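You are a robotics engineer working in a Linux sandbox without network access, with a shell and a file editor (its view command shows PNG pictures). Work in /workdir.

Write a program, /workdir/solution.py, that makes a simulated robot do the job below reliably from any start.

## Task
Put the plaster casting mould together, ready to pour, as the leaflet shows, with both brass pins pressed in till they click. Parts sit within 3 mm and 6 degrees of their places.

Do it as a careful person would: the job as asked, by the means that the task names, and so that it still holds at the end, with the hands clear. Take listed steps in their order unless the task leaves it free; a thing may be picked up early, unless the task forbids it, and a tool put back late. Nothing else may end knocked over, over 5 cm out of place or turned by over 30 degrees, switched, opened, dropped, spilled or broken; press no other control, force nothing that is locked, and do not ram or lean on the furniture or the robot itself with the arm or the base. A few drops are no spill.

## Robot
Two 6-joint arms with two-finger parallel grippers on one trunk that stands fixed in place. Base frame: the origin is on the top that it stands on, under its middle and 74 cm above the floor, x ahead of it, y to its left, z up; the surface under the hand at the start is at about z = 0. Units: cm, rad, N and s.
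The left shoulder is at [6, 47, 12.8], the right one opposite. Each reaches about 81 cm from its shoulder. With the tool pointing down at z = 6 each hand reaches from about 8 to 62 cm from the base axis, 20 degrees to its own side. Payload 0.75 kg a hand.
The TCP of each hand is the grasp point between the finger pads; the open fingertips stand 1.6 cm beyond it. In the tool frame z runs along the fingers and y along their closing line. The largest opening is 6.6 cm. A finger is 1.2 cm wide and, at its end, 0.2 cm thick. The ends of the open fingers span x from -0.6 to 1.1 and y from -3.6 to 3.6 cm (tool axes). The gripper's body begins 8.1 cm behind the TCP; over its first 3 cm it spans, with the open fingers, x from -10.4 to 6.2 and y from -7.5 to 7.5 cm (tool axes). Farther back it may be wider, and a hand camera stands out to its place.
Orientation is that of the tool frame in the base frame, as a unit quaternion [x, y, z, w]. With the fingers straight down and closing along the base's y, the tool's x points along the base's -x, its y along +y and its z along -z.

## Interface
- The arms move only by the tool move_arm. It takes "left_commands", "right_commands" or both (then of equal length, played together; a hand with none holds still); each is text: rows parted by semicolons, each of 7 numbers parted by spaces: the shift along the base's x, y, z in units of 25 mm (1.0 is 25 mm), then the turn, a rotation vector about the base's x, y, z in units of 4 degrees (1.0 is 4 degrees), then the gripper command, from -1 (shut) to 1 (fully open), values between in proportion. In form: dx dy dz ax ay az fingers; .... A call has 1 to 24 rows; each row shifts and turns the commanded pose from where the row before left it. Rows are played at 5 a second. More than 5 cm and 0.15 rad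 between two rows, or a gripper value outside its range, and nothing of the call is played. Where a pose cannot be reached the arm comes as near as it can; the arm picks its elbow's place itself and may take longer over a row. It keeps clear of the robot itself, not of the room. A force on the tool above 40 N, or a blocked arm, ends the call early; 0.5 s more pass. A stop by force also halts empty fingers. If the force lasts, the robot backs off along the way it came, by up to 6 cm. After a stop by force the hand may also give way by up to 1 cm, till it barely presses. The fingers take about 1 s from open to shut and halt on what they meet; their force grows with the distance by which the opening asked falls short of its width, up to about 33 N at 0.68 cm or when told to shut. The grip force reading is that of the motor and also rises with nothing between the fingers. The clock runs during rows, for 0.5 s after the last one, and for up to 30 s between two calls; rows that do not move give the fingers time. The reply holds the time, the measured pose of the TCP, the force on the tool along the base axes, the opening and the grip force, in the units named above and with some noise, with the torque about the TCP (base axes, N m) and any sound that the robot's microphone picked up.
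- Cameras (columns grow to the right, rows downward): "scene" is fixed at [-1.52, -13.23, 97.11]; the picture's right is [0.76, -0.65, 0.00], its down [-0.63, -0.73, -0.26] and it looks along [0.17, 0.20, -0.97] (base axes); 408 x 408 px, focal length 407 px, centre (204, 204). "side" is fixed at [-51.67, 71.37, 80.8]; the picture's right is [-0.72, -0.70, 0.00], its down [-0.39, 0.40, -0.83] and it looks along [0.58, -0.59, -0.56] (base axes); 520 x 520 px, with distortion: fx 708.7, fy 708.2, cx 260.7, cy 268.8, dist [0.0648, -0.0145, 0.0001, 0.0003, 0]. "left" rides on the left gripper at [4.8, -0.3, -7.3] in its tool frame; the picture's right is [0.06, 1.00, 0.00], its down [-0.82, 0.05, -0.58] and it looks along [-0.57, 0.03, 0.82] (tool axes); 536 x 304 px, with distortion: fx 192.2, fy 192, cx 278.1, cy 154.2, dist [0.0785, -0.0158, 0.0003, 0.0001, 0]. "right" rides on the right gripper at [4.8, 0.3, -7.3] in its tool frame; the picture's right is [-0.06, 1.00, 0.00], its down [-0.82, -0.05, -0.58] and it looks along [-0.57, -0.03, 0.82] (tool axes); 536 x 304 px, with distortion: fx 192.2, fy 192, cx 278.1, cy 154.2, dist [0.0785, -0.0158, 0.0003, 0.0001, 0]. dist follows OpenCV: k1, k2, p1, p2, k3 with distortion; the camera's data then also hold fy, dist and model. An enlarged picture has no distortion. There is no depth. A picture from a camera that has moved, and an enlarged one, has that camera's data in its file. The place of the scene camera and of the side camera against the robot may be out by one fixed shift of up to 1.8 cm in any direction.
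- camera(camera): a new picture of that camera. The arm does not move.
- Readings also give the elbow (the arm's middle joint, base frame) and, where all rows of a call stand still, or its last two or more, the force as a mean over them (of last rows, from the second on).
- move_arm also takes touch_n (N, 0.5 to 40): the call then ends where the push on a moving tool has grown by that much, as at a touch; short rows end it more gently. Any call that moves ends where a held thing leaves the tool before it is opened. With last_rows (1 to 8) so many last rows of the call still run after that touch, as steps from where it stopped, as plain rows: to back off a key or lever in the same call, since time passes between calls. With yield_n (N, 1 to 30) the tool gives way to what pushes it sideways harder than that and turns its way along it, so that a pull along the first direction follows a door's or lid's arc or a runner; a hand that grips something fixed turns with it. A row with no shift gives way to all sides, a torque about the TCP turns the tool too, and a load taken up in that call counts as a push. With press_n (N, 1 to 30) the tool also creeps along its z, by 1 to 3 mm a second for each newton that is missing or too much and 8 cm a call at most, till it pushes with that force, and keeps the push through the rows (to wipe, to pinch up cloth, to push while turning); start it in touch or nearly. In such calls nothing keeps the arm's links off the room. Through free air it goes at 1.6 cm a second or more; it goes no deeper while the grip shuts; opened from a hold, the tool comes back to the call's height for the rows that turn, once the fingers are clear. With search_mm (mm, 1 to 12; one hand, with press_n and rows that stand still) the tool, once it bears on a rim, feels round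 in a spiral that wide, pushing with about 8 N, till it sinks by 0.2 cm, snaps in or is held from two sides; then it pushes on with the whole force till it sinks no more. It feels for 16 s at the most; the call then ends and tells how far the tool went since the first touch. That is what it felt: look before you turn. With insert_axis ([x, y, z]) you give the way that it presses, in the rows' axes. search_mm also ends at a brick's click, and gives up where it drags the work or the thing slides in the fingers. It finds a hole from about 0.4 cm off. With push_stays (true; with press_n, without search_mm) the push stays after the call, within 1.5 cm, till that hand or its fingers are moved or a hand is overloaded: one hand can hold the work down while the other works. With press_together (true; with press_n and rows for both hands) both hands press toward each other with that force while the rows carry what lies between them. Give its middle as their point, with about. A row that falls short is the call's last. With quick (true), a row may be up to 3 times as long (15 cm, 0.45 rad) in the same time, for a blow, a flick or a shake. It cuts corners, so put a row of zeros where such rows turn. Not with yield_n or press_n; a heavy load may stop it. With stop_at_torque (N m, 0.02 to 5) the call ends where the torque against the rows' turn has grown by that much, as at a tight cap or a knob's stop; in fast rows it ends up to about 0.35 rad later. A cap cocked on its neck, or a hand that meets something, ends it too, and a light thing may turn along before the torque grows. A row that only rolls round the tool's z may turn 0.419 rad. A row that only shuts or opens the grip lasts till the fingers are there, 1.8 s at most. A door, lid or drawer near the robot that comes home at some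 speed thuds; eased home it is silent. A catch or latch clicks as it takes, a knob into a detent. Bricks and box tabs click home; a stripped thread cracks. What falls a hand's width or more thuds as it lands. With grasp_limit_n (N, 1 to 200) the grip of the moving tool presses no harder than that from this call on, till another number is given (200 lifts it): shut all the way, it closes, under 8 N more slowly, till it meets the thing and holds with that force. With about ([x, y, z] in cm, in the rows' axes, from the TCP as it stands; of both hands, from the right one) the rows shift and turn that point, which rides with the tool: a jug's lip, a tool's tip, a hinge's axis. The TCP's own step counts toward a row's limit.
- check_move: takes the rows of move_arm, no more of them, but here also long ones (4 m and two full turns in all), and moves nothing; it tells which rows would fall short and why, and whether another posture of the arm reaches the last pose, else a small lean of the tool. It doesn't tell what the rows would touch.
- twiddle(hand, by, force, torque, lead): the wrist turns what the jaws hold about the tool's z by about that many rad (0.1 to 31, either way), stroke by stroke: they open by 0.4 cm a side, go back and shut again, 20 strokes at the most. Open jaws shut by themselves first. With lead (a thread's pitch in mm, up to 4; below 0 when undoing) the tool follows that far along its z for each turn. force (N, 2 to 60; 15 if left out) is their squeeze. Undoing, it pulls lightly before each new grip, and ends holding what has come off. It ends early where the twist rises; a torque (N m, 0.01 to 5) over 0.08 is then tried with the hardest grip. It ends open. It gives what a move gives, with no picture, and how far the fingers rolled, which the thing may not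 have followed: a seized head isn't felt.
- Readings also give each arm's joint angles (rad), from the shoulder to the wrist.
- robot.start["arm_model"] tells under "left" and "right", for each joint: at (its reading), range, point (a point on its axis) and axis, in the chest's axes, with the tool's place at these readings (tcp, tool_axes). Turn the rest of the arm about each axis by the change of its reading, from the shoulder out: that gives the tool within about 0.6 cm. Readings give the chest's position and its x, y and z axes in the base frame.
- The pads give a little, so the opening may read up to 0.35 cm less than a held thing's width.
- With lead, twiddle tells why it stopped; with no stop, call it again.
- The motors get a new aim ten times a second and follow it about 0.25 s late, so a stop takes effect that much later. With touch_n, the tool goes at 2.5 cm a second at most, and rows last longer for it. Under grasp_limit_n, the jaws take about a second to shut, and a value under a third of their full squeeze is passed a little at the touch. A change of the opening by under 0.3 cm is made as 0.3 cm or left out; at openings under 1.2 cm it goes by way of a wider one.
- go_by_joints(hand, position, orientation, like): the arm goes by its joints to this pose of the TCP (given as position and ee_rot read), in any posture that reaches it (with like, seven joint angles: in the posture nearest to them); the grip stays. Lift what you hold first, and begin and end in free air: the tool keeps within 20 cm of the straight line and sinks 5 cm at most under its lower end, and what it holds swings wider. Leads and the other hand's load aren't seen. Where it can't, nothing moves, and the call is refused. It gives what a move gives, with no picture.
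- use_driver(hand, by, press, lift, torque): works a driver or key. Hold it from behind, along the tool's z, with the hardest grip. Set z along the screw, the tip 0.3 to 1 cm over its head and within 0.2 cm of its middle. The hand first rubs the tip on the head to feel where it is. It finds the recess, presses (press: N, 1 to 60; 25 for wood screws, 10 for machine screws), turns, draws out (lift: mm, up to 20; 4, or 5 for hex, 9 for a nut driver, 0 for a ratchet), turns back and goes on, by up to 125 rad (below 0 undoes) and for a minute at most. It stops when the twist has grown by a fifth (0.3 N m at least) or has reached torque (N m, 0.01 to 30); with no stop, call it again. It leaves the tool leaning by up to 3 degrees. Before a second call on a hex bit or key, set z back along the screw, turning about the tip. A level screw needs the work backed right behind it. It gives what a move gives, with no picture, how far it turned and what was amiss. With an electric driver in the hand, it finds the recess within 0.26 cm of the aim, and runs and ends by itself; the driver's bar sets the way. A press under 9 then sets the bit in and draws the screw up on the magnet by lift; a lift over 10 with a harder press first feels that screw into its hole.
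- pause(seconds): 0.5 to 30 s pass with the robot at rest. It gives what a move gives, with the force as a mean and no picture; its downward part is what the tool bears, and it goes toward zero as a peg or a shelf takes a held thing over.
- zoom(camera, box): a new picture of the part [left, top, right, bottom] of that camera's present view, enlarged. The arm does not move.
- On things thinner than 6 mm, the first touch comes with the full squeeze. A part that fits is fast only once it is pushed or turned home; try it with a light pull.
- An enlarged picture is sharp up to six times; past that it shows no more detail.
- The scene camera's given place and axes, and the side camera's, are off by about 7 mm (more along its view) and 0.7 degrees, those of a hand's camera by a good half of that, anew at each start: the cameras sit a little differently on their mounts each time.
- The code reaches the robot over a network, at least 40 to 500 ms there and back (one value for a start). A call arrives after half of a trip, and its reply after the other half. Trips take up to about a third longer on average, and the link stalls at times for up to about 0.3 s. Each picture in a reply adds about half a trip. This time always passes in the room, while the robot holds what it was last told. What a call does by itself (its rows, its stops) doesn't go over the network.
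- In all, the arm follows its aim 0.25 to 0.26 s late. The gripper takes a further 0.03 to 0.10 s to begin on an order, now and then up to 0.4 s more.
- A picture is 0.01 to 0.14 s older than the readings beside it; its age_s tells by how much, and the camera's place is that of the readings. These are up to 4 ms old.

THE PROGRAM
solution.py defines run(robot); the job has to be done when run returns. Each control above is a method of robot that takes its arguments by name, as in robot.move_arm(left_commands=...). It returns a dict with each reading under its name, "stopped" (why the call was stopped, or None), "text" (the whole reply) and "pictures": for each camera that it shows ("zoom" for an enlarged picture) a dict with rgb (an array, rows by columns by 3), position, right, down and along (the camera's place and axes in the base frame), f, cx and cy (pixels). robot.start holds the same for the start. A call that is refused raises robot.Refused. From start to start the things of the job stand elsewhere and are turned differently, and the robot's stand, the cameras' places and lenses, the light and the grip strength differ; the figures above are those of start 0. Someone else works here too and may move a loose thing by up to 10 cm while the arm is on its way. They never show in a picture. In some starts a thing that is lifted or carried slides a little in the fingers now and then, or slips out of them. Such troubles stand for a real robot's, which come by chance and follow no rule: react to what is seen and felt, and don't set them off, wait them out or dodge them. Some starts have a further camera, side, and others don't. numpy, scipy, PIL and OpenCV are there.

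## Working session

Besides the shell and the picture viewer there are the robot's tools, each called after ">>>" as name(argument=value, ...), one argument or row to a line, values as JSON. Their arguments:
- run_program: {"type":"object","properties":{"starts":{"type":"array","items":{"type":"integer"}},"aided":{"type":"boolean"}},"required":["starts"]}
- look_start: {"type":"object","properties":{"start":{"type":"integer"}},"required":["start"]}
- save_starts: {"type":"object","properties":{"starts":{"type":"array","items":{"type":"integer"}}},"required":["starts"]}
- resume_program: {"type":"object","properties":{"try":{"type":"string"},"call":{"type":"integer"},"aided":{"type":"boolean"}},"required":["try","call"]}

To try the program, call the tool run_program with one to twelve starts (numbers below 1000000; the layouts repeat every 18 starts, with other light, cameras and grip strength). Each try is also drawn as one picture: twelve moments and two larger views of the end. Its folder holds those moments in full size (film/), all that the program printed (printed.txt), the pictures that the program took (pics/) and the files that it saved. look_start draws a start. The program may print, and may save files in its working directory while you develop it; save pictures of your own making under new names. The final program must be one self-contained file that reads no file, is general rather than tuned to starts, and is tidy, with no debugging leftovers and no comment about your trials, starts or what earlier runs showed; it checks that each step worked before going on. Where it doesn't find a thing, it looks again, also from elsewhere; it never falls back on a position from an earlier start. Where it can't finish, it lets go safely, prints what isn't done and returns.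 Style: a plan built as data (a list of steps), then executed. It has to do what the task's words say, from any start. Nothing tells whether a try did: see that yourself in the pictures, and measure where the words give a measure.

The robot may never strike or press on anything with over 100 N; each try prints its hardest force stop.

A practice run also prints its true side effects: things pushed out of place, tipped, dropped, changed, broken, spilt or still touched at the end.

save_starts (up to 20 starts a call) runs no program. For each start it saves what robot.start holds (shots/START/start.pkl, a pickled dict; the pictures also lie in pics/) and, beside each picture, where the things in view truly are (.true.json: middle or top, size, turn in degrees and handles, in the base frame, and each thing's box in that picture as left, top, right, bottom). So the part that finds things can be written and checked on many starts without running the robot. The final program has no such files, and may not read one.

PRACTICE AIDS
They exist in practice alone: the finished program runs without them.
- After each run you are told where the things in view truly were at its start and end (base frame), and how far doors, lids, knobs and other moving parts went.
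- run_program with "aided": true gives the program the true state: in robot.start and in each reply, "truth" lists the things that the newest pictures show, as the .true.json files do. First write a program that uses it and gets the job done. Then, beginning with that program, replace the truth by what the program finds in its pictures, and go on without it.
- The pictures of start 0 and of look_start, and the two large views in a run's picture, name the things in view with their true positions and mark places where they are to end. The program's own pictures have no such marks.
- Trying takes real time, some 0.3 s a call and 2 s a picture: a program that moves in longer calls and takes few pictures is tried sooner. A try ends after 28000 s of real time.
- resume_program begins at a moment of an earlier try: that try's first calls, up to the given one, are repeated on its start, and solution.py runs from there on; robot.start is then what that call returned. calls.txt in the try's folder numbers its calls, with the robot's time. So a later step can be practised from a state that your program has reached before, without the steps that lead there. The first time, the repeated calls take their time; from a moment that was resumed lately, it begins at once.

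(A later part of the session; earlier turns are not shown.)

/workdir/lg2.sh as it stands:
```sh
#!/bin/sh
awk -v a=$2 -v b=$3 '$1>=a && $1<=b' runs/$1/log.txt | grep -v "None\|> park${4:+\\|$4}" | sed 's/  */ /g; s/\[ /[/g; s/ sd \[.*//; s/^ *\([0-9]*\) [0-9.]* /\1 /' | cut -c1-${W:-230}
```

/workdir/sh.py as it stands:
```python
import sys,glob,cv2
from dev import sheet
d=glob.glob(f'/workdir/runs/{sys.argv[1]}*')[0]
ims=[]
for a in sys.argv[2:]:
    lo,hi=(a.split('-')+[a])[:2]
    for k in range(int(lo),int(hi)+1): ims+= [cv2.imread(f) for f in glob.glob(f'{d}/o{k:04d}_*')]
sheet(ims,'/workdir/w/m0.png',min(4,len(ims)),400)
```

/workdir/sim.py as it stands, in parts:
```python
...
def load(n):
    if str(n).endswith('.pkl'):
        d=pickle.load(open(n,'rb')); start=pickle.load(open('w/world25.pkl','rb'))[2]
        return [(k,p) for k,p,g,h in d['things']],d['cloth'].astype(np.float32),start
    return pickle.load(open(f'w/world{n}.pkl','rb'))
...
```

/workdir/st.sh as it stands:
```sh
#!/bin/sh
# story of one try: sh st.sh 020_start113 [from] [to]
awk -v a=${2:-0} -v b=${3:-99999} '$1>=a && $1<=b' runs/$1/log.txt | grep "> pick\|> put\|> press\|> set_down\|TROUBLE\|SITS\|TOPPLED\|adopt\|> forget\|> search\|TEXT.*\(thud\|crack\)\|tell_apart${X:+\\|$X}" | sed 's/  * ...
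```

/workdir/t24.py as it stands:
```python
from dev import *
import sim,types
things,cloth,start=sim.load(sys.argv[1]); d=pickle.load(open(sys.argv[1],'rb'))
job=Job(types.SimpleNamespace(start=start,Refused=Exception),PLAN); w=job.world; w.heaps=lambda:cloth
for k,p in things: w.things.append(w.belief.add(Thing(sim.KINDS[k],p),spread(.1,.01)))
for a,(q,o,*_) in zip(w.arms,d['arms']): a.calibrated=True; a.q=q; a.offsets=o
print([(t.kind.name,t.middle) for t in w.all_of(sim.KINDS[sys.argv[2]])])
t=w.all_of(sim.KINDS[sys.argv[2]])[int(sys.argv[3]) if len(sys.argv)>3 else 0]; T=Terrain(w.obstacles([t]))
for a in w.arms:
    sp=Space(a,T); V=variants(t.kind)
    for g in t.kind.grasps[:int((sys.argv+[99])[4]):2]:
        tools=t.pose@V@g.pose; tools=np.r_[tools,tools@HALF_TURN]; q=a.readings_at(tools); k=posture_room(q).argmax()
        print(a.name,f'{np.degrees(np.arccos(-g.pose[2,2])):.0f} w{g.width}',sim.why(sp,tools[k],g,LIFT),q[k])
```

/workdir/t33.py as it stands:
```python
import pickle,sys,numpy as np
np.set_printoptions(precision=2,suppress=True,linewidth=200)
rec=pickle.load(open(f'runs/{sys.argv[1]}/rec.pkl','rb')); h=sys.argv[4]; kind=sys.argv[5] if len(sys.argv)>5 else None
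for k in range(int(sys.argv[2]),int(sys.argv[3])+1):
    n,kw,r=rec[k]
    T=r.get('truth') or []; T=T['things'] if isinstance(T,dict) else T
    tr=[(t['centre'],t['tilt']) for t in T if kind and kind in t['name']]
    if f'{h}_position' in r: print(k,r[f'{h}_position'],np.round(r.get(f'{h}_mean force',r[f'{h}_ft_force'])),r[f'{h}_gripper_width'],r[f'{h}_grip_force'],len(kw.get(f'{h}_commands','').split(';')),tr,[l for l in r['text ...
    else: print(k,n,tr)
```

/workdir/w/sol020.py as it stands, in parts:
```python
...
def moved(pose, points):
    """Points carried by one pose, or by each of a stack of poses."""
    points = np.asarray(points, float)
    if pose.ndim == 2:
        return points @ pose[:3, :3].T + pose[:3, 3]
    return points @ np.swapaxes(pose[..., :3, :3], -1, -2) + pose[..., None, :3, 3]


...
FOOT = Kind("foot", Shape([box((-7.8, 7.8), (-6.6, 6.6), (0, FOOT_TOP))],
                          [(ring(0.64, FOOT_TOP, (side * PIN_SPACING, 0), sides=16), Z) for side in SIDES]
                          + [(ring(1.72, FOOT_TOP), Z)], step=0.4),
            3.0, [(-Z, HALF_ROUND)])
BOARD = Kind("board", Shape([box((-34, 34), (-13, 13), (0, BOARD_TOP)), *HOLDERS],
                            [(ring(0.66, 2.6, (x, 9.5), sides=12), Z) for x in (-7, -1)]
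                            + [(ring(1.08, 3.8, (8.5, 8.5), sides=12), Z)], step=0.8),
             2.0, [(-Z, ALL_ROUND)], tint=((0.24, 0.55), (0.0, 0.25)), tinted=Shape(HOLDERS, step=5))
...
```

View /workdir/w/m0.png

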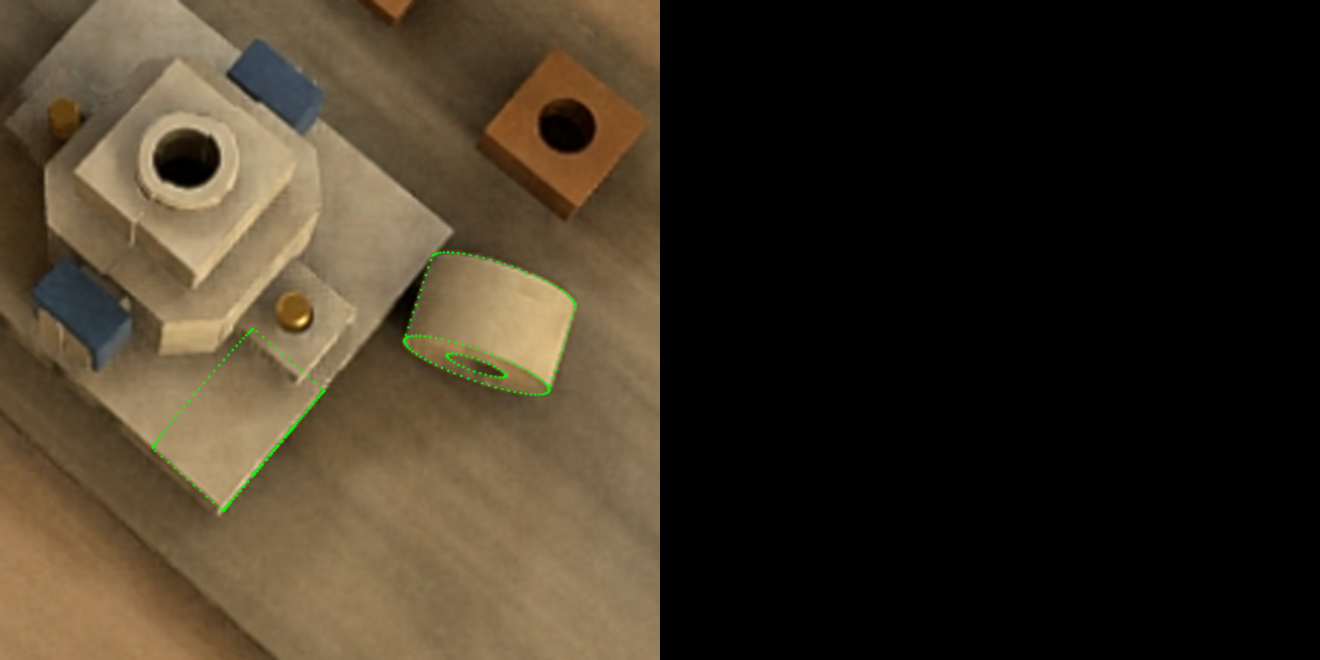

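```bash
cd /workdir && cat > t37.py <<'EOF'
from dev import *
for d in sorted(glob.glob('runs/019*')+glob.glob('runs/020*')):
    W=sorted(glob.glob(d+'/world*')); w=pickle.load(open(W[0],'rb')); rec=pickle.load(open(d+'/rec.pkl','rb'))
    T=rec[0][2]['truth']; T=T['things'] if isinstance(T,dict) else T; T={t['name'].split()[-1]:t for t in T}
    P={k:p for k,p,*_ in w['things']}
    b,f=moved(P['board'],BOARD.shape.centre),moved(P['foot'],FOOT.shape.centre)
    print(d[5:],W[0][-8:-4],np.round(10*(b-f-T['board']['centre']+np.array(T['foot']['centre']))),f"{np.degrees(np.arctan2(P['board'][1,0],P['board'][0,0]))-T['board']['yaw']:.2f}", 'footerr',np.round(10*(f-T['foot']['centre'])))
EOF
python3 t37.py; sh st.sh 020_start120 40 900;  sh st.sh 020_start123 40 900
```

```text
019_start10 0044 [-0. -1.  0.] 0.11 footerr [ 1. -1. -0.]
019_start11 0043 [-0. -0. -0.] -0.58 footerr [2. 1. 0.]
019_start12 0044 [ 1.  0. -0.] 0.13 footerr [-7.  0.  0.]
019_start13 0042 [ 1. -1. -0.] 0.20 footerr [-1.  1.  0.]
019_start14 0046 [ 0.  1. -0.] -0.78 footerr [0. 0. 0.]
019_start15 0046 [ 0.  1. -0.] 0.06 footerr [-3. -1. -0.]
019_start16 0045 [-0. -0. -0.] 0.16 footerr [7. 0. 0.]
019_start17 0041 [-0.  0.  1.] -0.48 footerr [-4. -1. -1.]
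019_start3 0044 [ 0. -0. -0.] -0.43 footerr [-0. -2.  0.]
019_start4 0041 [-1.  1.  0.] 0.66 footerr [ 2. -2. -0.]
019_start5 0039 [1. 0. 0.] -0.39 footerr [-4.  3. -0.]
019_start9 0043 [ 0. -0.  0.] -0.20 footerr [-8. -4. -0.]
020_start109 0044 [ 1. -1. -0.] -0.09 footerr [ 6. -1.  0.]
020_start111 0043 [ 1. -1. -0.] -0.63 footerr [ 1. -1.  0.]
020_start113 0044 [0. 1. 1.] -0.11 footerr [-3.  0. -1.]
020_start114 0052 [-1.  1.  0.] -0.46 footerr [ 4.  1. -0.]
020_start115 0048 [-0. -0.  0.] -0.07 footerr [-6. -4. -0.]
020_start116 0038 [ 0. -1.  0.] -0.17 footerr [ 6. -3. -0.]
020_start117 0040 [-1. -1. -0.] 0.52 footerr [ -9. -12.   0.]
020_start119 0045 [ 1. -1. -0.] -0.64 footerr [5. 0. 0.]
020_start120 0041 [ 1. -0. -0.] 0.38 footerr [-7.  2. -0.]
020_start121 0042 [ 1. -1. -0.] 0.37 footerr [-3.  0.  0.]
020_start123 0043 [-1. -0. -1.] -0.27 footerr [-2. -2.  0.]
020_start124 0046 [ 1. -0. -0.] -0.70 footerr [0. 4. 0.]
41 (pin@[27. -14.8 1.8] cost 12.7 right lean 70 w1.2 stop P([10.7 -11.4 1.8]
44 (pin@[3.4 -12.4 0.6] cost 12.6 right lean 90 w4.0 stop P([14.8 -32.3 1.8]
55 TROUBLE the fingers did not get the pin
63 (pin@[27.1 -14.8 1.8] cost 14.7 right lean 80 w1.2 stop P([21.5 -12.3 1.8]
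82 > set_down right 3 poses
103 (pin@[21.5 -10.6 1.8] cost 2.9 right lean 61 w1.2 )
123 > put right G([11.07 3.69 2.58])
153 SITS first pin [-0.7 -1.7 10.3] 5.6deg TRUE [-0. -3. 11.] t175
153 > press pin@[11.2 3.8 5.6]
182 SITS first pin [-1.9 -1.1 4.5] 1.4deg TRUE [-1. -2. 7.] t175
182 > press pin@[11.2 3.8 5. ]
208 SITS first pin [-1.2 -0.9 3.5] 0.8deg TRUE [-0. -2. 5.] t177
208 > press pin@[11.2 3.8 4.9]
230 SITS first pin [-0. -0.5 -0.2] 0.3deg TRUE [0. -1. 0.] t179
230 (pin@[3.4 -12.4 0.6] cost 15.3 right lean 90 w4.0 stop P([15.7 -32.4 1.8]
246 TROUBLE the fingers did not get the pin
254 (pin@[3.4 -12.4 0.6] cost 21.7 right lean 90 w4.0 stop P([15.7 -32.4 1.8]
268 TROUBLE the fingers did not get the pin
276 (pin@[3.5 -12.4 0.6] cost 24.6 right lean 90 w4.0 stop P([22.6 -25.1 1.7]
289 TROUBLE the fingers did not get the pin
297 (pin@[3.5 -12.4 0.6] cost 27.4 right lean 90 w4.0 stop P([22.6 -25.1 1.7]
310 TROUBLE the fingers did not get the pin
318 (pin@[3.5 -12.4 0.6] cost 30.4 right lean 90 w4.0 stop P([22.6 -25.1 1.7]
335 TROUBLE the fingers did not get the pin
343 (pin@[3.5 -12.4 0.6] cost 33.5 right lean 90 w4.0 stop P([15.7 -32.4 1.8]
357 TROUBLE the fingers did not get the pin
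43 (pin@[45.5 -11.7 1.8] cost 8.7 right lean 70 w1.2 )
46 (pin@[45.6 -11.7 1.7] cost 10.5 right lean 70 w1.2 )
63 > put right G([55.54 -3.55 2.61])
93 SITS first pin [-0.5 0.6 5.5] 0.9deg TRUE [0. 1. 6.] t178
93 > press pin@[55.4 -3.6 5.1]
121 SITS first pin [0.6 0.5 0.5] 0.1deg TRUE [0. 1. 0.] t178
121 (funnel@[44.6 6.8 3.7] cost 23.1 right lean 45 w5.45 stop P([44.8 -34.5 1.1]
137 > set_down right 13 poses
155 (pin@[51. 1.4 1.8] cost 16.1 left lean 90 w4.0 stop P([43. 5.8 1.7]
179 > set_down left 1 poses
191 (pin@[43.7 7.6 1.7] cost 9.2 right lean 47 w1.2 )
220 > put right G([55.03 -14.41 2.58])
307 SITS second pin [0.3 -0. 10. ] 0.6deg TRUE [-0. 0. 11.] t179
307 > press pin@[55. -14.4 5.6]
332 SITS second pin [-0.6 -0.4 0.3] 0.1deg TRUE [-0. -1. -0.] t178
332 (half@[59.9 -41.5 6.3] cost 11.8 right lean 50 w5.2 stop P([47.5 -24.3 1.1]
347 > set_down right 2 poses
357 (half@[44.4 -22.6 6.2] cost 5.8 right lean 40 w2.6 )
374 > put right G([55.29 -9.03 3.95])
435 SITS first half [-0.2 -1.1 0.2] 0.3deg TRUE [0. -1. -0.] t0
435 TROUBLE no way was found to bring the second half
442 TROUBLE no way was found to bring the second half
447 TROUBLE no way was found to bring the second half
452 TROUBLE no way was found to bring the second half
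457 TROUBLE no way was found to bring the second half
462 TROUBLE no way was found to bring the second half
467 TROUBLE no way was found to bring the second half
```

```bash
cd /workdir && sh lg2.sh 020_start120 44 56 "scene\|foot" | cut -c1-200; python3 t33.py 020_start120 47 55 right pin | cut -c1-130;  python3 t24.py runs/020_start120/world0041.pkl pin 0 14| cut -c1-130; python3 t24.py runs/020_start120/world0041.pkl pin 1 14| grep -v left | cut -c1-130; python3 sh.py 020_start120 $(awk '$1>=44 && $1<=56' runs/020_start120/log.txt | grep "right pin" | awk '{print substr($3,2)}')
```

```text
44 o39 fingers 0.92 w6.59 [-0. 0.1 -0.1] offsets [17. 3. -0. -30. 11. -61.]
44 o40 right pin True q0.83 seen1.00 d1 mm [1. 0.8 -0.1] deg [-0.3 -0.2 0.5]
44 o41 right half True q0.63 seen0.08 d1 mm [-0.2 0.8 -0.1] deg [0. 0. 0.3]
44 o42 right half True q0.45 seen1.00 d0 mm [-0.4 -0.1 0.1] deg [0. -0. 0.]
44 o43 right collar True q0.85 seen0.89 d2 mm [0.5 0.7 -0.1] deg [-0.2 -0.1 0.7]
44 > advance first pin
44 > make_sure pin@[3.4 -12.4 0.6]
44 > make_sure pin@[27.2 -14.7 1.8]
44 > pick T(pin@[3.4 -12.4 0.6] cost 12.6 right lean 90 w4.0 stop P([14.8 -32.3 1.8] z[1. 0. 0.] x[0. 0. -1.]))
44 > travel right P([7.7 -11.8 5.4] z[-0.7 -0.11 -0.71] x[0.7 0.11 -0.71])
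45 jaws 6.60 -> 6.59
46 o44 fingers 0.89 w6.59 [-0. -0.1 0. ] offsets [15. 4. -1. -30. 12. -66.]
46 o45 right pin True q0.81 seen1.00 d3 mm [-0. 2. -0.5] deg [0.1 -0.1 0.1]
47 jaws 4.90 -> 4.89
48 settle 1 calls miss mm [-1. 0.7 -0.4] 0.2deg
49 o46 right pin True q0.77 seen1.00 d1 mm [0. 0.4 -0.2] deg [0.1 0. 0.2]
50 settle 1 calls miss mm [0.4 -0.1 0.2] 0.4deg
55 push 1.43 lim 4 -> 0.40 -2,0,-1.8|1,1,2 -3,1,-2.6|2,1,4 -3,1,-2.6|3,2,6 -3,1,-2.6|5,2,9 -4,1,-2.2|-1,-3,0
55 jaws 4.90 -> 4.89
55 TROUBLE the fingers did not get the pin
55 > take_stock
55 > get_clear right
56 > get_clear left
56 > survey
47 [8.05, -11.23, 5.5] [ 0. -1.  2.] 4.89 0.1 4 [([27.6, -15.0, 1.8], 90), ([4.1, -12.4, 0.6], 90)] []
48 [6.1, -11.26, 3.75] [1. 1. 2.] 4.89 0.2 6 [([27.6, -15.0, 1.8], 90), ([4.1, -12.4, 0.6], 90)] []
49 camera [([27.6, -15.0, 1.8], 90), ([4.1, -12.4, 0.6], 90)]
50 [5.41, -11.43, 2.94] [1. 1. 2.] 4.89 0.0 3 [([27.6, -15.0, 1.8], 90), ([4.1, -12.4, 0.6], 90)] []
51 [5.22, -11.39, 2.76] [1. 1. 2.] 4.89 0.1 3 [([27.5, -15.1, 1.8], 90), ([4.1, -12.4, 0.6], 90)] []
52 [5.11, -11.33, 2.68] [2. 1. 4.] 4.89 0.0 3 [([27.4, -15.2, 1.8], 90), ([4.1, -12.4, 0.6], 90)] []
53 [5.09, -11.33, 2.68] [3. 2. 6.] 4.89 0.0 3 [([27.4, -15.2, 1.8], 90), ([4.1, -12.4, 0.6], 90)] []
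54 [5.08, -11.33, 2.68] [5. 2. 9.] 4.89 0.0 3 [([27.4, -15.2, 1.8], 90), ([4.1, -12.4, 0.6], 90)] []
55 [5.06, -11.36, 2.71] [-1. -3.  0.] 4.89 0.0 3 [([27.4, -15.2, 1.8], 90), ([4.1, -12.4, 0.6], 90)] []
[('pin', array([  3.25, -12.42,   0.62])), ('pin', array([ 27.  , -14.79,   1.76]))]
right 0 w1.2 (tilt90 f-4.27@3 b-13.6 q5:-0.17 sinf) [ 1.48  0.9   2.75  2.91  2.06 -1.63]
right 10 w1.2 (tilt90 f-4.27@3 b-12.6 q1:0.09 s0.0) [ 1.23  0.85  2.71  2.48  1.89 -1.78]
right 47 w1.2 (tilt90 f-4.27@3 b-8.4 q1:0.38 s0.0) [ 0.94  0.75  2.33  1.59  1.56 -1.45]
right 54 w1.2 (tilt90 f-9.04@3 b-13.1 q1:0.37 s0.0) [ 0.95  0.76  2.24  1.48  1.58 -1.37]
right 61 w1.2 (tilt90 f-4.26@3 b-13.1 q1:0.35 s0.0) [ 0.97  0.78  2.14  1.38  1.61 -1.3 ]
right 70 w1.2 (tilt90 f-4.26@3 b-13.2 q1:0.32 s0.0) [ 1.    0.81  2.02  1.26  1.67 -1.22]
right 20 w1.2 (tilt90 f-4.27@3 b-14.6 q3:0.24 s0.0) [ 1.06  0.8   2.63  2.16  1.72 -1.76]
left 0 w1.2 (tilt90 f-28.58@3 b-36.5 q1:-0.46 sinf) [ 1.73  0.84  1.91 -2.81  1.15 -1.73]
left 10 w1.2 (tilt90 f-18.87@3 b-26.8 q1:-0.32 sinf) [ 1.63  0.83  1.93 -3.1   1.14 -1.62]
left 47 w1.2 (tilt90 f-7.05@3 b-11.2 q1:-0.01 s3.5) [ 1.33  0.92  1.66  2.15  1.2  -1.15]
left 54 w1.2 (tilt90 f-7.04@3 b-11.2 q1:0.02 s1.1) [ 1.3   0.97  1.55  1.99  1.24 -1.05]
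left 61 w1.2 (tilt90 f-7.05@3 b-11.2 q1:0.04 s0.2) [ 1.28  1.02  1.43  1.85  1.29 -0.94]
left 70 w1.2 (tilt90 f-4.24@0 b-11.2 q2:0.05 s0.0) [ 1.26  1.1   1.23  1.7   1.39 -0.81]
left 20 w1.2 (tilt90 f-12.06@1 b-18.0 q1:-0.21 sinf) [ 1.53  0.84  1.92  2.89  1.15 -1.51]
[('pin', array([  3.25, -12.42,   0.62])), ('pin', array([ 27.  , -14.79,   1.76]))]
right 0 w1.2 (tilt90 f-6.59@3 b-24.0 q2:0.30 s0.0) [ 0.39  0.82  1.86  1.3   1.71 -0.03]
right 10 w1.2 (tilt82 f-3.90@3 b-20.4 q2:0.45 s0.0) [ 0.39  0.7   1.98  1.31  1.54 -0.02]
right 47 w1.2 (tilt43 f-1.14@0 b-0.5 q1:0.75 s0.0) [ 0.57  0.37  1.98  0.88  1.11 -2.18]
right 54 w1.2 (tilt36 f-0.80@0 b0.2 q1:0.70 s0.0) [ 0.62  0.32  1.98  0.78  1.04 -2.06]
right 61 w1.2 (tilt29 f-0.18@0 b0.5 q1:0.64 s0.0) [ 0.68  0.29  1.98  0.65  0.98 -1.93]
right 70 w1.2 (tilt36 f-0.19@0 b-1.7 q5:0.42 s0.0) [ 0.76  0.58  1.52  0.4   1.54 -1.49]
right 20 w1.2 (tilt73 f-3.93@0 b-16.6 q2:0.58 s0.0) [0.39 0.57 2.08 1.33 1.37 0.  ]
```

View /workdir/w/m0.png

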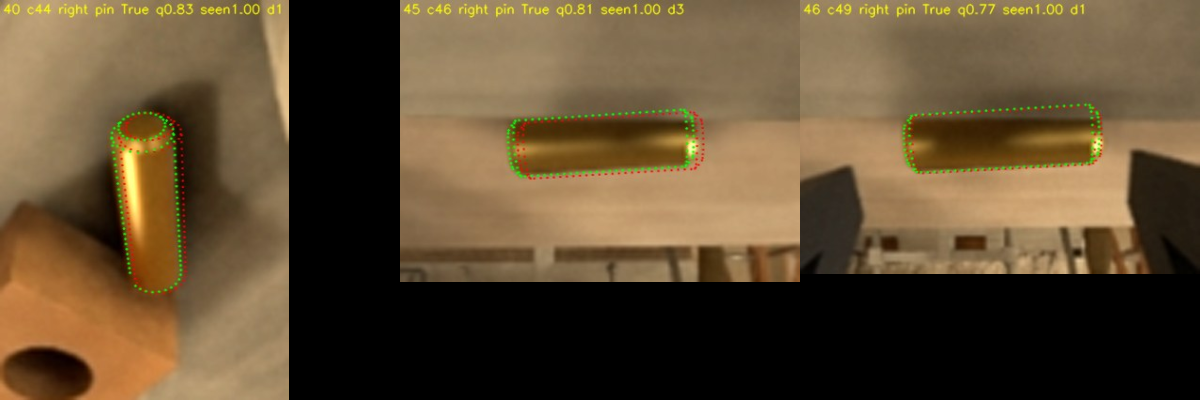

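```bash
cd /workdir && wc -l src/*.py && cat src/10_*.py src/20_*.py
```

```text
   203 src/10_geometry.py
   162 src/20_parts.py
   386 src/30_vision.py
   315 src/40_arm.py
   443 src/50_world.py
   272 src/60_planner.py
   374 src/70_skills.py
   168 src/80_main.py
  2323 total
import itertools
from contextlib import contextmanager
from dataclasses import dataclass, field

import cv2
import numpy as np
from scipy.sparse.csgraph import dijkstra
from scipy.spatial import ConvexHull
from scipy.spatial.transform import Rotation

cv2.setNumThreads(1)


# ------------------------------------------------------------------ frames

X, Y, Z = np.eye(3)
DEG = np.pi / 180


def unit(v):
    v = np.asarray(v, float)
    return v / np.maximum(np.linalg.norm(v, axis=-1, keepdims=True), 1e-12)


def frame(rot=None, at=(0, 0, 0)):
    """A 4 x 4 pose from a rotation matrix and a position."""
    pose = np.eye(4)
    if rot is not None:
        pose[:3, :3] = rot
    pose[:3, 3] = at
    return pose


def shift(*v):
    return frame(at=np.ravel(v))


def turn(rotvec, about=(0, 0, 0)):
    """The rigid motion that turns by a rotation vector about a point."""
    rot = cv2.Rodrigues(np.array(rotvec, float))[0]
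    return frame(rot, np.asarray(about) - rot @ about)


def inverse(pose):
    rot = np.swapaxes(pose[..., :3, :3], -1, -2)
    out = np.array(pose)
    out[..., :3, :3] = rot
    out[..., :3, 3] = -(rot @ pose[..., :3, 3:])[..., 0]
    return out


def moved(pose, points):
    """Points carried by one pose, or by each of a stack of poses."""
    points = np.asarray(points, float)
    if pose.ndim == 2:
        return points @ pose[:3, :3].T + pose[:3, 3]
    return points @ np.swapaxes(pose[..., :3, :3], -1, -2) + pose[..., None, :3, 3]


def rotvec_of(pose):
    return Rotation.from_matrix(pose[..., :3, :3]).as_rotvec()


def angle_between(a, b):
    return np.arccos(np.clip(np.sum(unit(a) * unit(b), -1), -1, 1))


def swing(a, b):
    """The smallest rotation vector that takes direction a to direction b."""
    axis = np.cross(a, b)
    if np.linalg.norm(axis) < 1e-9:
        axis = np.cross(a, X if abs(unit(a)[0]) < 0.9 else Y)
    return unit(axis) * angle_between(a, b)


def gap(a, b):
    """Distance and angle between two poses."""
    return np.linalg.norm(a[:3, 3] - b[:3, 3]), np.linalg.norm(rotvec_of(inverse(a) @ b))


def blend(a, b, share):
    pose = turn(share * rotvec_of(b @ inverse(a)), a[:3, 3]) @ a
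    pose[:3, 3] += share * (b[:3, 3] - a[:3, 3])
    return pose


def grid(*axes):
    return np.stack(np.meshgrid(*axes, indexing="ij"), -1).reshape(-1, len(axes))


# ------------------------------------------------------------------ shapes

def box(x, y, z):
    return grid(x, y, z).astype(float)


def prism(outline, z):
    return np.array([(*p, h) for p in outline for h in z], float)


def ring(radius, z, centre=(0, 0), sides=32, arc=(0, 2 * np.pi)):
    a = np.linspace(*arc, sides + 1)
    return np.c_[centre[0] + radius * np.cos(a), centre[1] + radius * np.sin(a), np.full(sides + 1, z)]


def lathe(profile, **how):
    return np.vstack([ring(radius, z, **how) for radius, z in profile])


def along_line(a, b, step):
    n = max(1, round(np.linalg.norm(b - a) / step))
    return a + np.outer((np.arange(n) + 0.5) / n, b - a)


class Shape:
    """A union of convex solids, with sample points on the edges that a camera can see.

    `lines` are further edges (rims of holes), each a polyline with the normal of the face
    that it lies in; `hollow` tells which edge points of the solids are cut away; lines that lie
    deep inside show through the `mouth`, a level circle given by its radius and height.
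    """

    def __init__(self, solids, lines=(), hollow=None, mouth=None, step=0.3):
        hulls = [ConvexHull(np.unique(np.round(s, 6), axis=0)) for s in solids]
        self.solids = [h.points[h.vertices] for h in hulls]
        self.planes = [h.equations[np.unique(np.round(h.equations, 4) + 0.0, axis=0, return_index=True)[1]]
                       for h in hulls]
        self.corners = np.vstack(self.solids)
        self.centre = (self.corners.min(0) + self.corners.max(0)) / 2
        self.radius = np.linalg.norm(self.corners - self.centre, axis=1).max()
        rows = np.vstack([self._edge_samples(hull, k, step) for k, hull in enumerate(hulls)])
        if hollow:
            rows = rows[~hollow(rows[:, :3])]
        for line, normal in lines:
            for a, b in zip(line[:-1], line[1:]):
                rows = np.vstack([rows, self._samples(a, b, normal, normal, True, step)])
        self.points, self.tangents, self.left, self.right = np.split(rows[:, :12], 4, axis=1)
        self.sharp, self.lengths = rows[:, 12] > 0, rows[:, 13]
        self.mouth, self.sunk = mouth, self.distance(self.points) < -0.2
        dice = np.random.default_rng(0)
        shares = np.array([h.volume for h in hulls]) / sum(h.volume for h in hulls)
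        self.inner = np.vstack([dice.dirichlet(np.full(len(s), 3 / len(s)), int(60 * share) + 1) @ s
                                for s, share in zip(self.solids, shares)])
        cloud = dice.uniform(self.corners.min(0) - 1, self.corners.max(0) + 1, (4000, 3))
        self.outer = cloud[np.abs(self.distance(cloud) - 0.5) < 0.2][:200]

    @staticmethod
    def _samples(a, b, left, right, sharp, step):
        points = along_line(a, b, step)
        rest = np.r_[unit(b - a), left, right, sharp, np.linalg.norm(b - a) / len(points)]
        return np.c_[points, np.tile(rest, (len(points), 1))]

    def _edge_samples(self, hull, index, step):
        rows = []
        for i, j in ((i, j) for i, near in enumerate(hull.neighbors) for j in near if j > i):
            left, right = hull.equations[[i, j], :3]
            if left @ right < 0.9999:
                a, b = hull.points[np.intersect1d(hull.simplices[i], hull.simplices[j])]
                rows.append(self._samples(a, b, left, right, left @ right < 0.93, step))
        rows = np.vstack(rows)
        others = self.planes[:index] + self.planes[index + 1:]
        if not others:
            return rows
        points, left, right = rows[:, :3], rows[:, 6:9].copy(), rows[:, 9:12].copy()
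        faces = []
        for own, other in ((left, right), (right, left)):
            outward = unit(other - own * np.sum(own * other, 1, keepdims=True)) * 0.03
            bare = self.distance(points - outward + 0.003 * own, others) > 0
            crease = self.distance(points + outward + 0.003 * own, others) < 0
            flush = self.distance(points + outward - 0.003 * own, others) < 0
            faces.append((bare, bare & (crease | ~flush)))
        (bare_left, edge_left), (bare_right, edge_right) = faces
        rows[~bare_left, 6:9], rows[~bare_right, 9:12] = right[~bare_left], left[~bare_right]
        return rows[edge_left | edge_right]

    def distance(self, points, planes=None):
        """Signed distance to the surface (a lower bound outside), in the shape's own frame."""
        return np.min([(p[:, :3] @ points.T + p[:, 3:]).max(0) for p in planes or self.planes], axis=0)

    def hides(self, eye, points, slack=0.05, grow=0.0):
        """Which points lie behind the shape for an eye, both in the shape's own frame."""
        rays = points - eye
        end = 1 - slack / np.linalg.norm(rays, axis=1)
        hidden = np.zeros(len(points), bool)
        for planes in self.planes:
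            rate = planes[:, :3] @ rays.T
            with np.errstate(divide="ignore", invalid="ignore"):
                t = (grow - 0.004 - planes[:, :3] @ eye - planes[:, 3])[:, None] / rate
            enter = np.where(rate < 0, t, 0).max(0)
            hidden |= (enter < np.where(rate >= 0, t, np.inf).min(0)) & (enter < end)
        return hidden

    def visible(self, eye):
        """Indices of the edge samples that an eye sees."""
        rays = eye - self.points
        left, right = np.sum(self.left * rays, 1) > 0, np.sum(self.right * rays, 1) > 0
        index = np.flatnonzero(np.where(self.sharp, left | right, left != right))
        if len(self.planes) > 1:
            index = index[~self.hides(eye, self.points[index])]
        if self.mouth and eye[2] > self.mouth[1]:
            crossings = self.points + rays * (self.mouth[1] - self.points[:, 2:]) / rays[:, 2:]
            index = np.r_[index, np.flatnonzero(self.sunk & (np.hypot(*crossings.T[:2]) < self.mouth[0]))]
        return index


# ------------------------------------------------------------------ the gripper

TIP = np.array([0.33, 0.0, 1.6])
WIDEST = 6.6
BLADE = np.vstack([box((-0.17, 0.83), (0, 0.1), (1.6,)), box((-1.84, 1.91), (0.43, 2.19), (-3.5,))])
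KNUCKLE = np.vstack([BLADE[4:], box((-2.9, 3.0), (0.5, 2.65), (-4.5, -5.6)), box((-2.2, 2.2), (0.5, 2.6), (-7,))])
SIDES = (1, -1)
FINGERS = [Shape([BLADE * (1, side, 1), KNUCKLE * (1, side, 1)]) for side in SIDES]
BLADES = [Shape([BLADE * (1, side, 1)], step=0.2,
                hollow=lambda p: (p[:, 2] < -2.6) | ((p[:, 0] > 0.9) & (np.abs(p[:, 1]) < 0.4))) for side in SIDES]
PALM = Shape([box((-2.4, 2.4), (-7.5, 7.5), (-9.8, -7)), box((-3.5, 2.5), (-3.3, 3.3), (-23, -9.8)),
              box((-11.7, -3.5), (-2.6, 2.6), (-13.8, -9.2)), box((2.4, 6.3), (-1.3, 1.3), (-9, -7))], step=3)
LINK = Shape([box((-3, 3), (-3.8, 3.8), (-3, 32))], step=3)


def finger_points():
    """Points over the skin of one finger, at an opening of zero."""
    rows = []
    for k, share in enumerate(np.linspace(0, 1, 13)):
        low_in, low_out, high_in, high_out = BLADE[:4] + share * (BLADE[4:] - BLADE[:4])
        rows += [low_in, low_out, high_in, high_out] + [(low_out + high_out) / 2, (low_in + high_in) / 2] * (k % 3 == 0)
    return np.vstack([rows, grid((-2.9, 0, 3.0), (0.5, 2.65), (-4.5, -5.6))])


FINGER_POINTS = finger_points()
TIP_LEEWAY = np.tile(np.clip(0.2 * (FINGER_POINTS[:, 2:] - 0.6), 0, 0.2) * Z, (2, 1))
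PALM_BALLS = np.array([(x, y, -8.4, 1.6) for x in (-1.1, 1.1) for y in (-6.2, -3.1, 0, 3.1, 6.2)] + [
    (5.1, 0, -8, 1.4), (-9.2, -0.8, -11.4, 2.6), (-9.2, 0.8, -11.4, 2.6), (-5.3, 0, -12, 2.4),
    (0, 0, -12, 3.2), (0, 0, -16, 3.4), (0, 0, -20, 4.2)])


# ------------------------------------------------------------------ the things of the job

@dataclass
class Grasp:
    """The tool's pose in the part's frame, the width between the pads, and how much worse than the best it is."""
    pose: np.ndarray
    width: float
    cost: float

    @property
    def opening(self):
        return min(self.width + (1.2 if self.width > 4 else 0.9), WIDEST)


@dataclass(eq=False)
class Kind:
    name: str
    shape: Shape
    detail: float               # pixels to the centimetre that a search needs
    rests: list                 # the ways it lies: its own direction that points down, and the headings that differ
    tint: tuple = None          # ranges of log(red / green) and log(green² / red / blue), against the foot's white
    tinted: Shape = None        # what has that tint, if not all of it
    twins: tuple = (np.eye(4),)
    lookalikes: tuple = ()      # turns that leave its outline nearly the same, unless it is seen along its y
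    is_round: bool = False
    grasps: list = field(default_factory=list)
    feel_down: float = 0.0      # how much deeper than a grasp says the fingertips feel for the table
    steady: int = 1             # how many of the ways it lies are fit for setting it down

    def __post_init__(self):
        self.tinted, self.tint_weight = self.tinted or self.shape, 1.0 if self.tint else 0.0

    @property
    def tilt(self):
        """How far from level it may be found: only the parts to be picked up lie about anyhow."""
        return 0.1 if self.grasps else 0.012


def pinches(spot, closing, width, leans, depth, cost=0.0, ahead=-Z):
    """Grasps that shut on a spot, the fingers pointing along `ahead` turned about the closing line."""
    grasps = []
    for lean, side in itertools.product(leans, SIDES):
        along = turn(closing * lean * DEG)[:3, :3] @ ahead
        rot = np.c_[np.cross(side * closing, along), side * closing, along]
        beyond = depth(lean * DEG) if callable(depth) else depth
        grasps.append(Grasp(frame(rot, spot + beyond * along - rot @ TIP), width, cost + min(abs(lean) / 90, 1) ** 2))
    return grasps


def pin_depth(lean):
    """How far the fingertips can pass the axis of a lying pin and stay clear of the table."""
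    return (0.48 - 0.5 * np.cos(lean)) / max(np.sin(lean), 0.2) if lean > 0.3 else 0.2


def half_shape():
    cavity = np.array([(1.8, 0), (2.5, 1.6), (2.6, 3.0), (2.0, 4.8), (1.1, 6.2), (1.1, 10.2)])
    arc = dict(sides=16, arc=(-np.pi / 2, np.pi / 2))
    body = prism([(0, -4), (2.6, -4), (4, -2.6), (4, 2.6), (2.6, 4), (0, 4)], (0, 6.2))
    neck = box((0, 2.6), (-2.6, 2.6), (6.2, 9.55))
    spigot = lathe([(1.7, 9.55), (1.7, 10.2)], **arc)
    lug = box((4, 7), (-1.6, 1.6), (0, 1.6))
    flange = np.vstack([box((0, 1.1), (4, 6.15), (0, 4.6)), box((0, 0.9), (4, 6.15), (5,))])
    lines = [(np.insert(cavity * (side, 1), 0, 0, axis=1), -X) for side in SIDES]
    lines += [(ring(1.1, 10.2, **arc), Z), (ring(0.7, 1.6, (PIN_SPACING, 0), sides=16), Z)]
    return Shape([body, neck, spigot, lug, flange, flange * (1, -1, 1)], lines, step=0.35,
                 hollow=lambda p: np.hypot(p[:, 0], p[:, 1]) < np.interp(p[:, 2], *cavity.T[::-1]) - 0.01)


PIN_SPACING, FOOT_TOP, BOARD_TOP = 5.4, 2.8, 1.2
HALF_TURN = turn(Z * np.pi)
ALL_ROUND, HALF_ROUND, NO_HEADING = 2 * np.pi, np.pi, 0.0
SPIN = 15 * DEG                 # the step by which a round part is tried about its axis
HOLDERS = [box((-9, 1), (7.9, 11.1), (BOARD_TOP, 2.6)), box((6.3, 10.7), (6.3, 10.7), (BOARD_TOP, 3.8))]

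FOOT = Kind("foot", Shape([box((-7.8, 7.8), (-6.6, 6.6), (0, FOOT_TOP))],
                          [(ring(0.64, FOOT_TOP, (side * PIN_SPACING, 0), sides=16), Z) for side in SIDES]
                          + [(ring(1.72, FOOT_TOP), Z)], step=0.4),
            3.0, [(-Z, HALF_ROUND)])

BOARD = Kind("board", Shape([box((-34, 34), (-13, 13), (0, BOARD_TOP)), *HOLDERS],
                            [(ring(0.66, 2.6, (x, 9.5), sides=12), Z) for x in (-7, -1)]
                            + [(ring(1.08, 3.8, (8.5, 8.5), sides=12), Z)], step=0.8),
             2.0, [(-Z, ALL_ROUND)], tint=((0.24, 0.55), (0.0, 0.25)), tinted=Shape(HOLDERS, step=5))

LEAFLET = Kind("leaflet", Shape([[(x, y, z) for x in (-20.8, 20.8)
                                  for y, z in ((-9.65, 0.45), (-9.35, 0.25), (5.4, 26.25), (5.7, 26.05))]], step=1.2),
               1.2, [(-Z, ALL_ROUND)], tint=((-0.03, 0.04), (-0.06, 0.05)))

PIN = Kind("pin", Shape([lathe([(0.45, 0), (0.6, 0.15), (0.6, 3.85), (0.45, 4)], sides=24)], step=0.15),
           8.0, [(X, HALF_ROUND), (-Z, NO_HEADING)], tint=((0.05, 0.55), (0.36, 1.2)),
           twins=(np.eye(4), turn(Y * np.pi, 2 * Z)), is_round=True, feel_down=0.25,
           grasps=pinches(2.9 * Z, Y, 1.2, (0, 10, 47, 54, 61, 70), pin_depth)
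           + pinches(2.9 * Z, Y, 1.2, (20, 30, 39, 80), pin_depth, 2.0)
           + pinches(2 * Z, Y, 1.2, (60, 90), pin_depth, 1.0)
           + pinches(2 * Z, Z, 4.0, (0,), 0.15, 1.0, ahead=-X))

HALF = Kind("half", half_shape(), 4.0,
            [(-Z, ALL_ROUND), (-X, ALL_ROUND), ((0.87, 0, 0.48), ALL_ROUND), ((0.6, 0.78, 0.15), ALL_ROUND),
             ((0.6, -0.78, 0.15), ALL_ROUND)],
            grasps=pinches(np.array([1.6, 0, 7.8]), Y, 5.2, range(-80, 81, 10), 0.7)
            + [grasp for side in SIDES for grasp in pinches(np.array([1.3, side * 1.85, 8.2]), X, 2.6,
                                                            side * np.array([0, -20, -40, -60, -90]), 0.6, 5.5)])

CLAMP = Kind("clamp", Shape([box((-1.55, 1.55), (-0.9, 0.9), (3.25, 4))]
                            + [box((side * 1.55, side * 1.2), (-0.9, 0.9), (0, 3.25)) for side in SIDES], step=0.2),
             7.0, [(-Z, HALF_ROUND), (X, ALL_ROUND), (Y, ALL_ROUND), (Z, HALF_ROUND)],
             tint=((-0.55, -0.12), (-0.35, 0.05)), twins=(np.eye(4), HALF_TURN), steady=3,
             lookalikes=tuple(turn(Y * angle * DEG, 2 * Z) for angle in (90, 180, 270)),
             grasps=pinches(3.1 * Z, X, 3.1, (0, 15, 23, 30, 45, 60, 75, 90, -23, -45), 0.4)
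             + pinches(np.array([0, 0.25, 3.4]), X, 3.1, (0, 19, 22, 25, 28, 32), 0.15, 0.7)
             + pinches(3.6 * Z, Y, 1.8, (0, 15, 30), 0.6, 0.5)
             + pinches(2 * Z, X, 3.1, (105, 120, 135, 150, 180), 0.4)
             + pinches(np.array([1.1, 0, 3.5]), Y, 1.8, range(45, 151, 15), 0.35, 0.5)
             + pinches(np.array([1.2, 0, 2]), Z, 4.0, range(-135, 136, 15), 0.45, 2.0, ahead=-X))

COLLAR = Kind("collar", Shape([lathe([(2.7, 0), (2.7, 3.2)])], [(ring(1.1, 3.2), Z)]),
              5.0, [(-Z, NO_HEADING), (X, HALF_ROUND)], is_round=True,
              grasps=pinches(1.7 * Z, Y, 5.4, (0, 15, 30, 45, 53, 60, 66, 72, 78), 0.7))

FUNNEL = Kind("funnel", Shape([lathe([(0.9, 0), (0.9, 1.8)], sides=24), lathe([(1.4, 1.8), (2.72, 3.4), (2.75, 4.75)])],
                              [(ring(0.8, 2.2), Z)], mouth=(2.5, 4.75), step=0.2),
              5.0, [(-Z, NO_HEADING), ((0.88, 0, -0.47), ALL_ROUND), (X, ALL_ROUND), (Z, NO_HEADING)],
              tint=((0.55, 3.0), (-3.0, -0.25)), is_round=True, steady=2,
              grasps=pinches(4.0 * Z, Y, 5.45, (0, 15, 30, 45, 60), 0.6)
              + pinches(4.0 * Z, Y, 5.45, (75, 90, 120, 135), 0.5, 2.0))

SEATS = {PIN: [(-7, 9.5, 1.4, 0.9), (-1, 9.5, 1.4, 0.9)], FUNNEL: [(8.5, 8.5, 1.8, 1.3)]}
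PARTS = (FUNNEL, HALF, COLLAR, CLAMP, PIN)
WANTED = {FOOT: 1, BOARD: 1, LEAFLET: 1, FUNNEL: 1, HALF: 2, COLLAR: 1, CLAMP: 2, PIN: 2}
```

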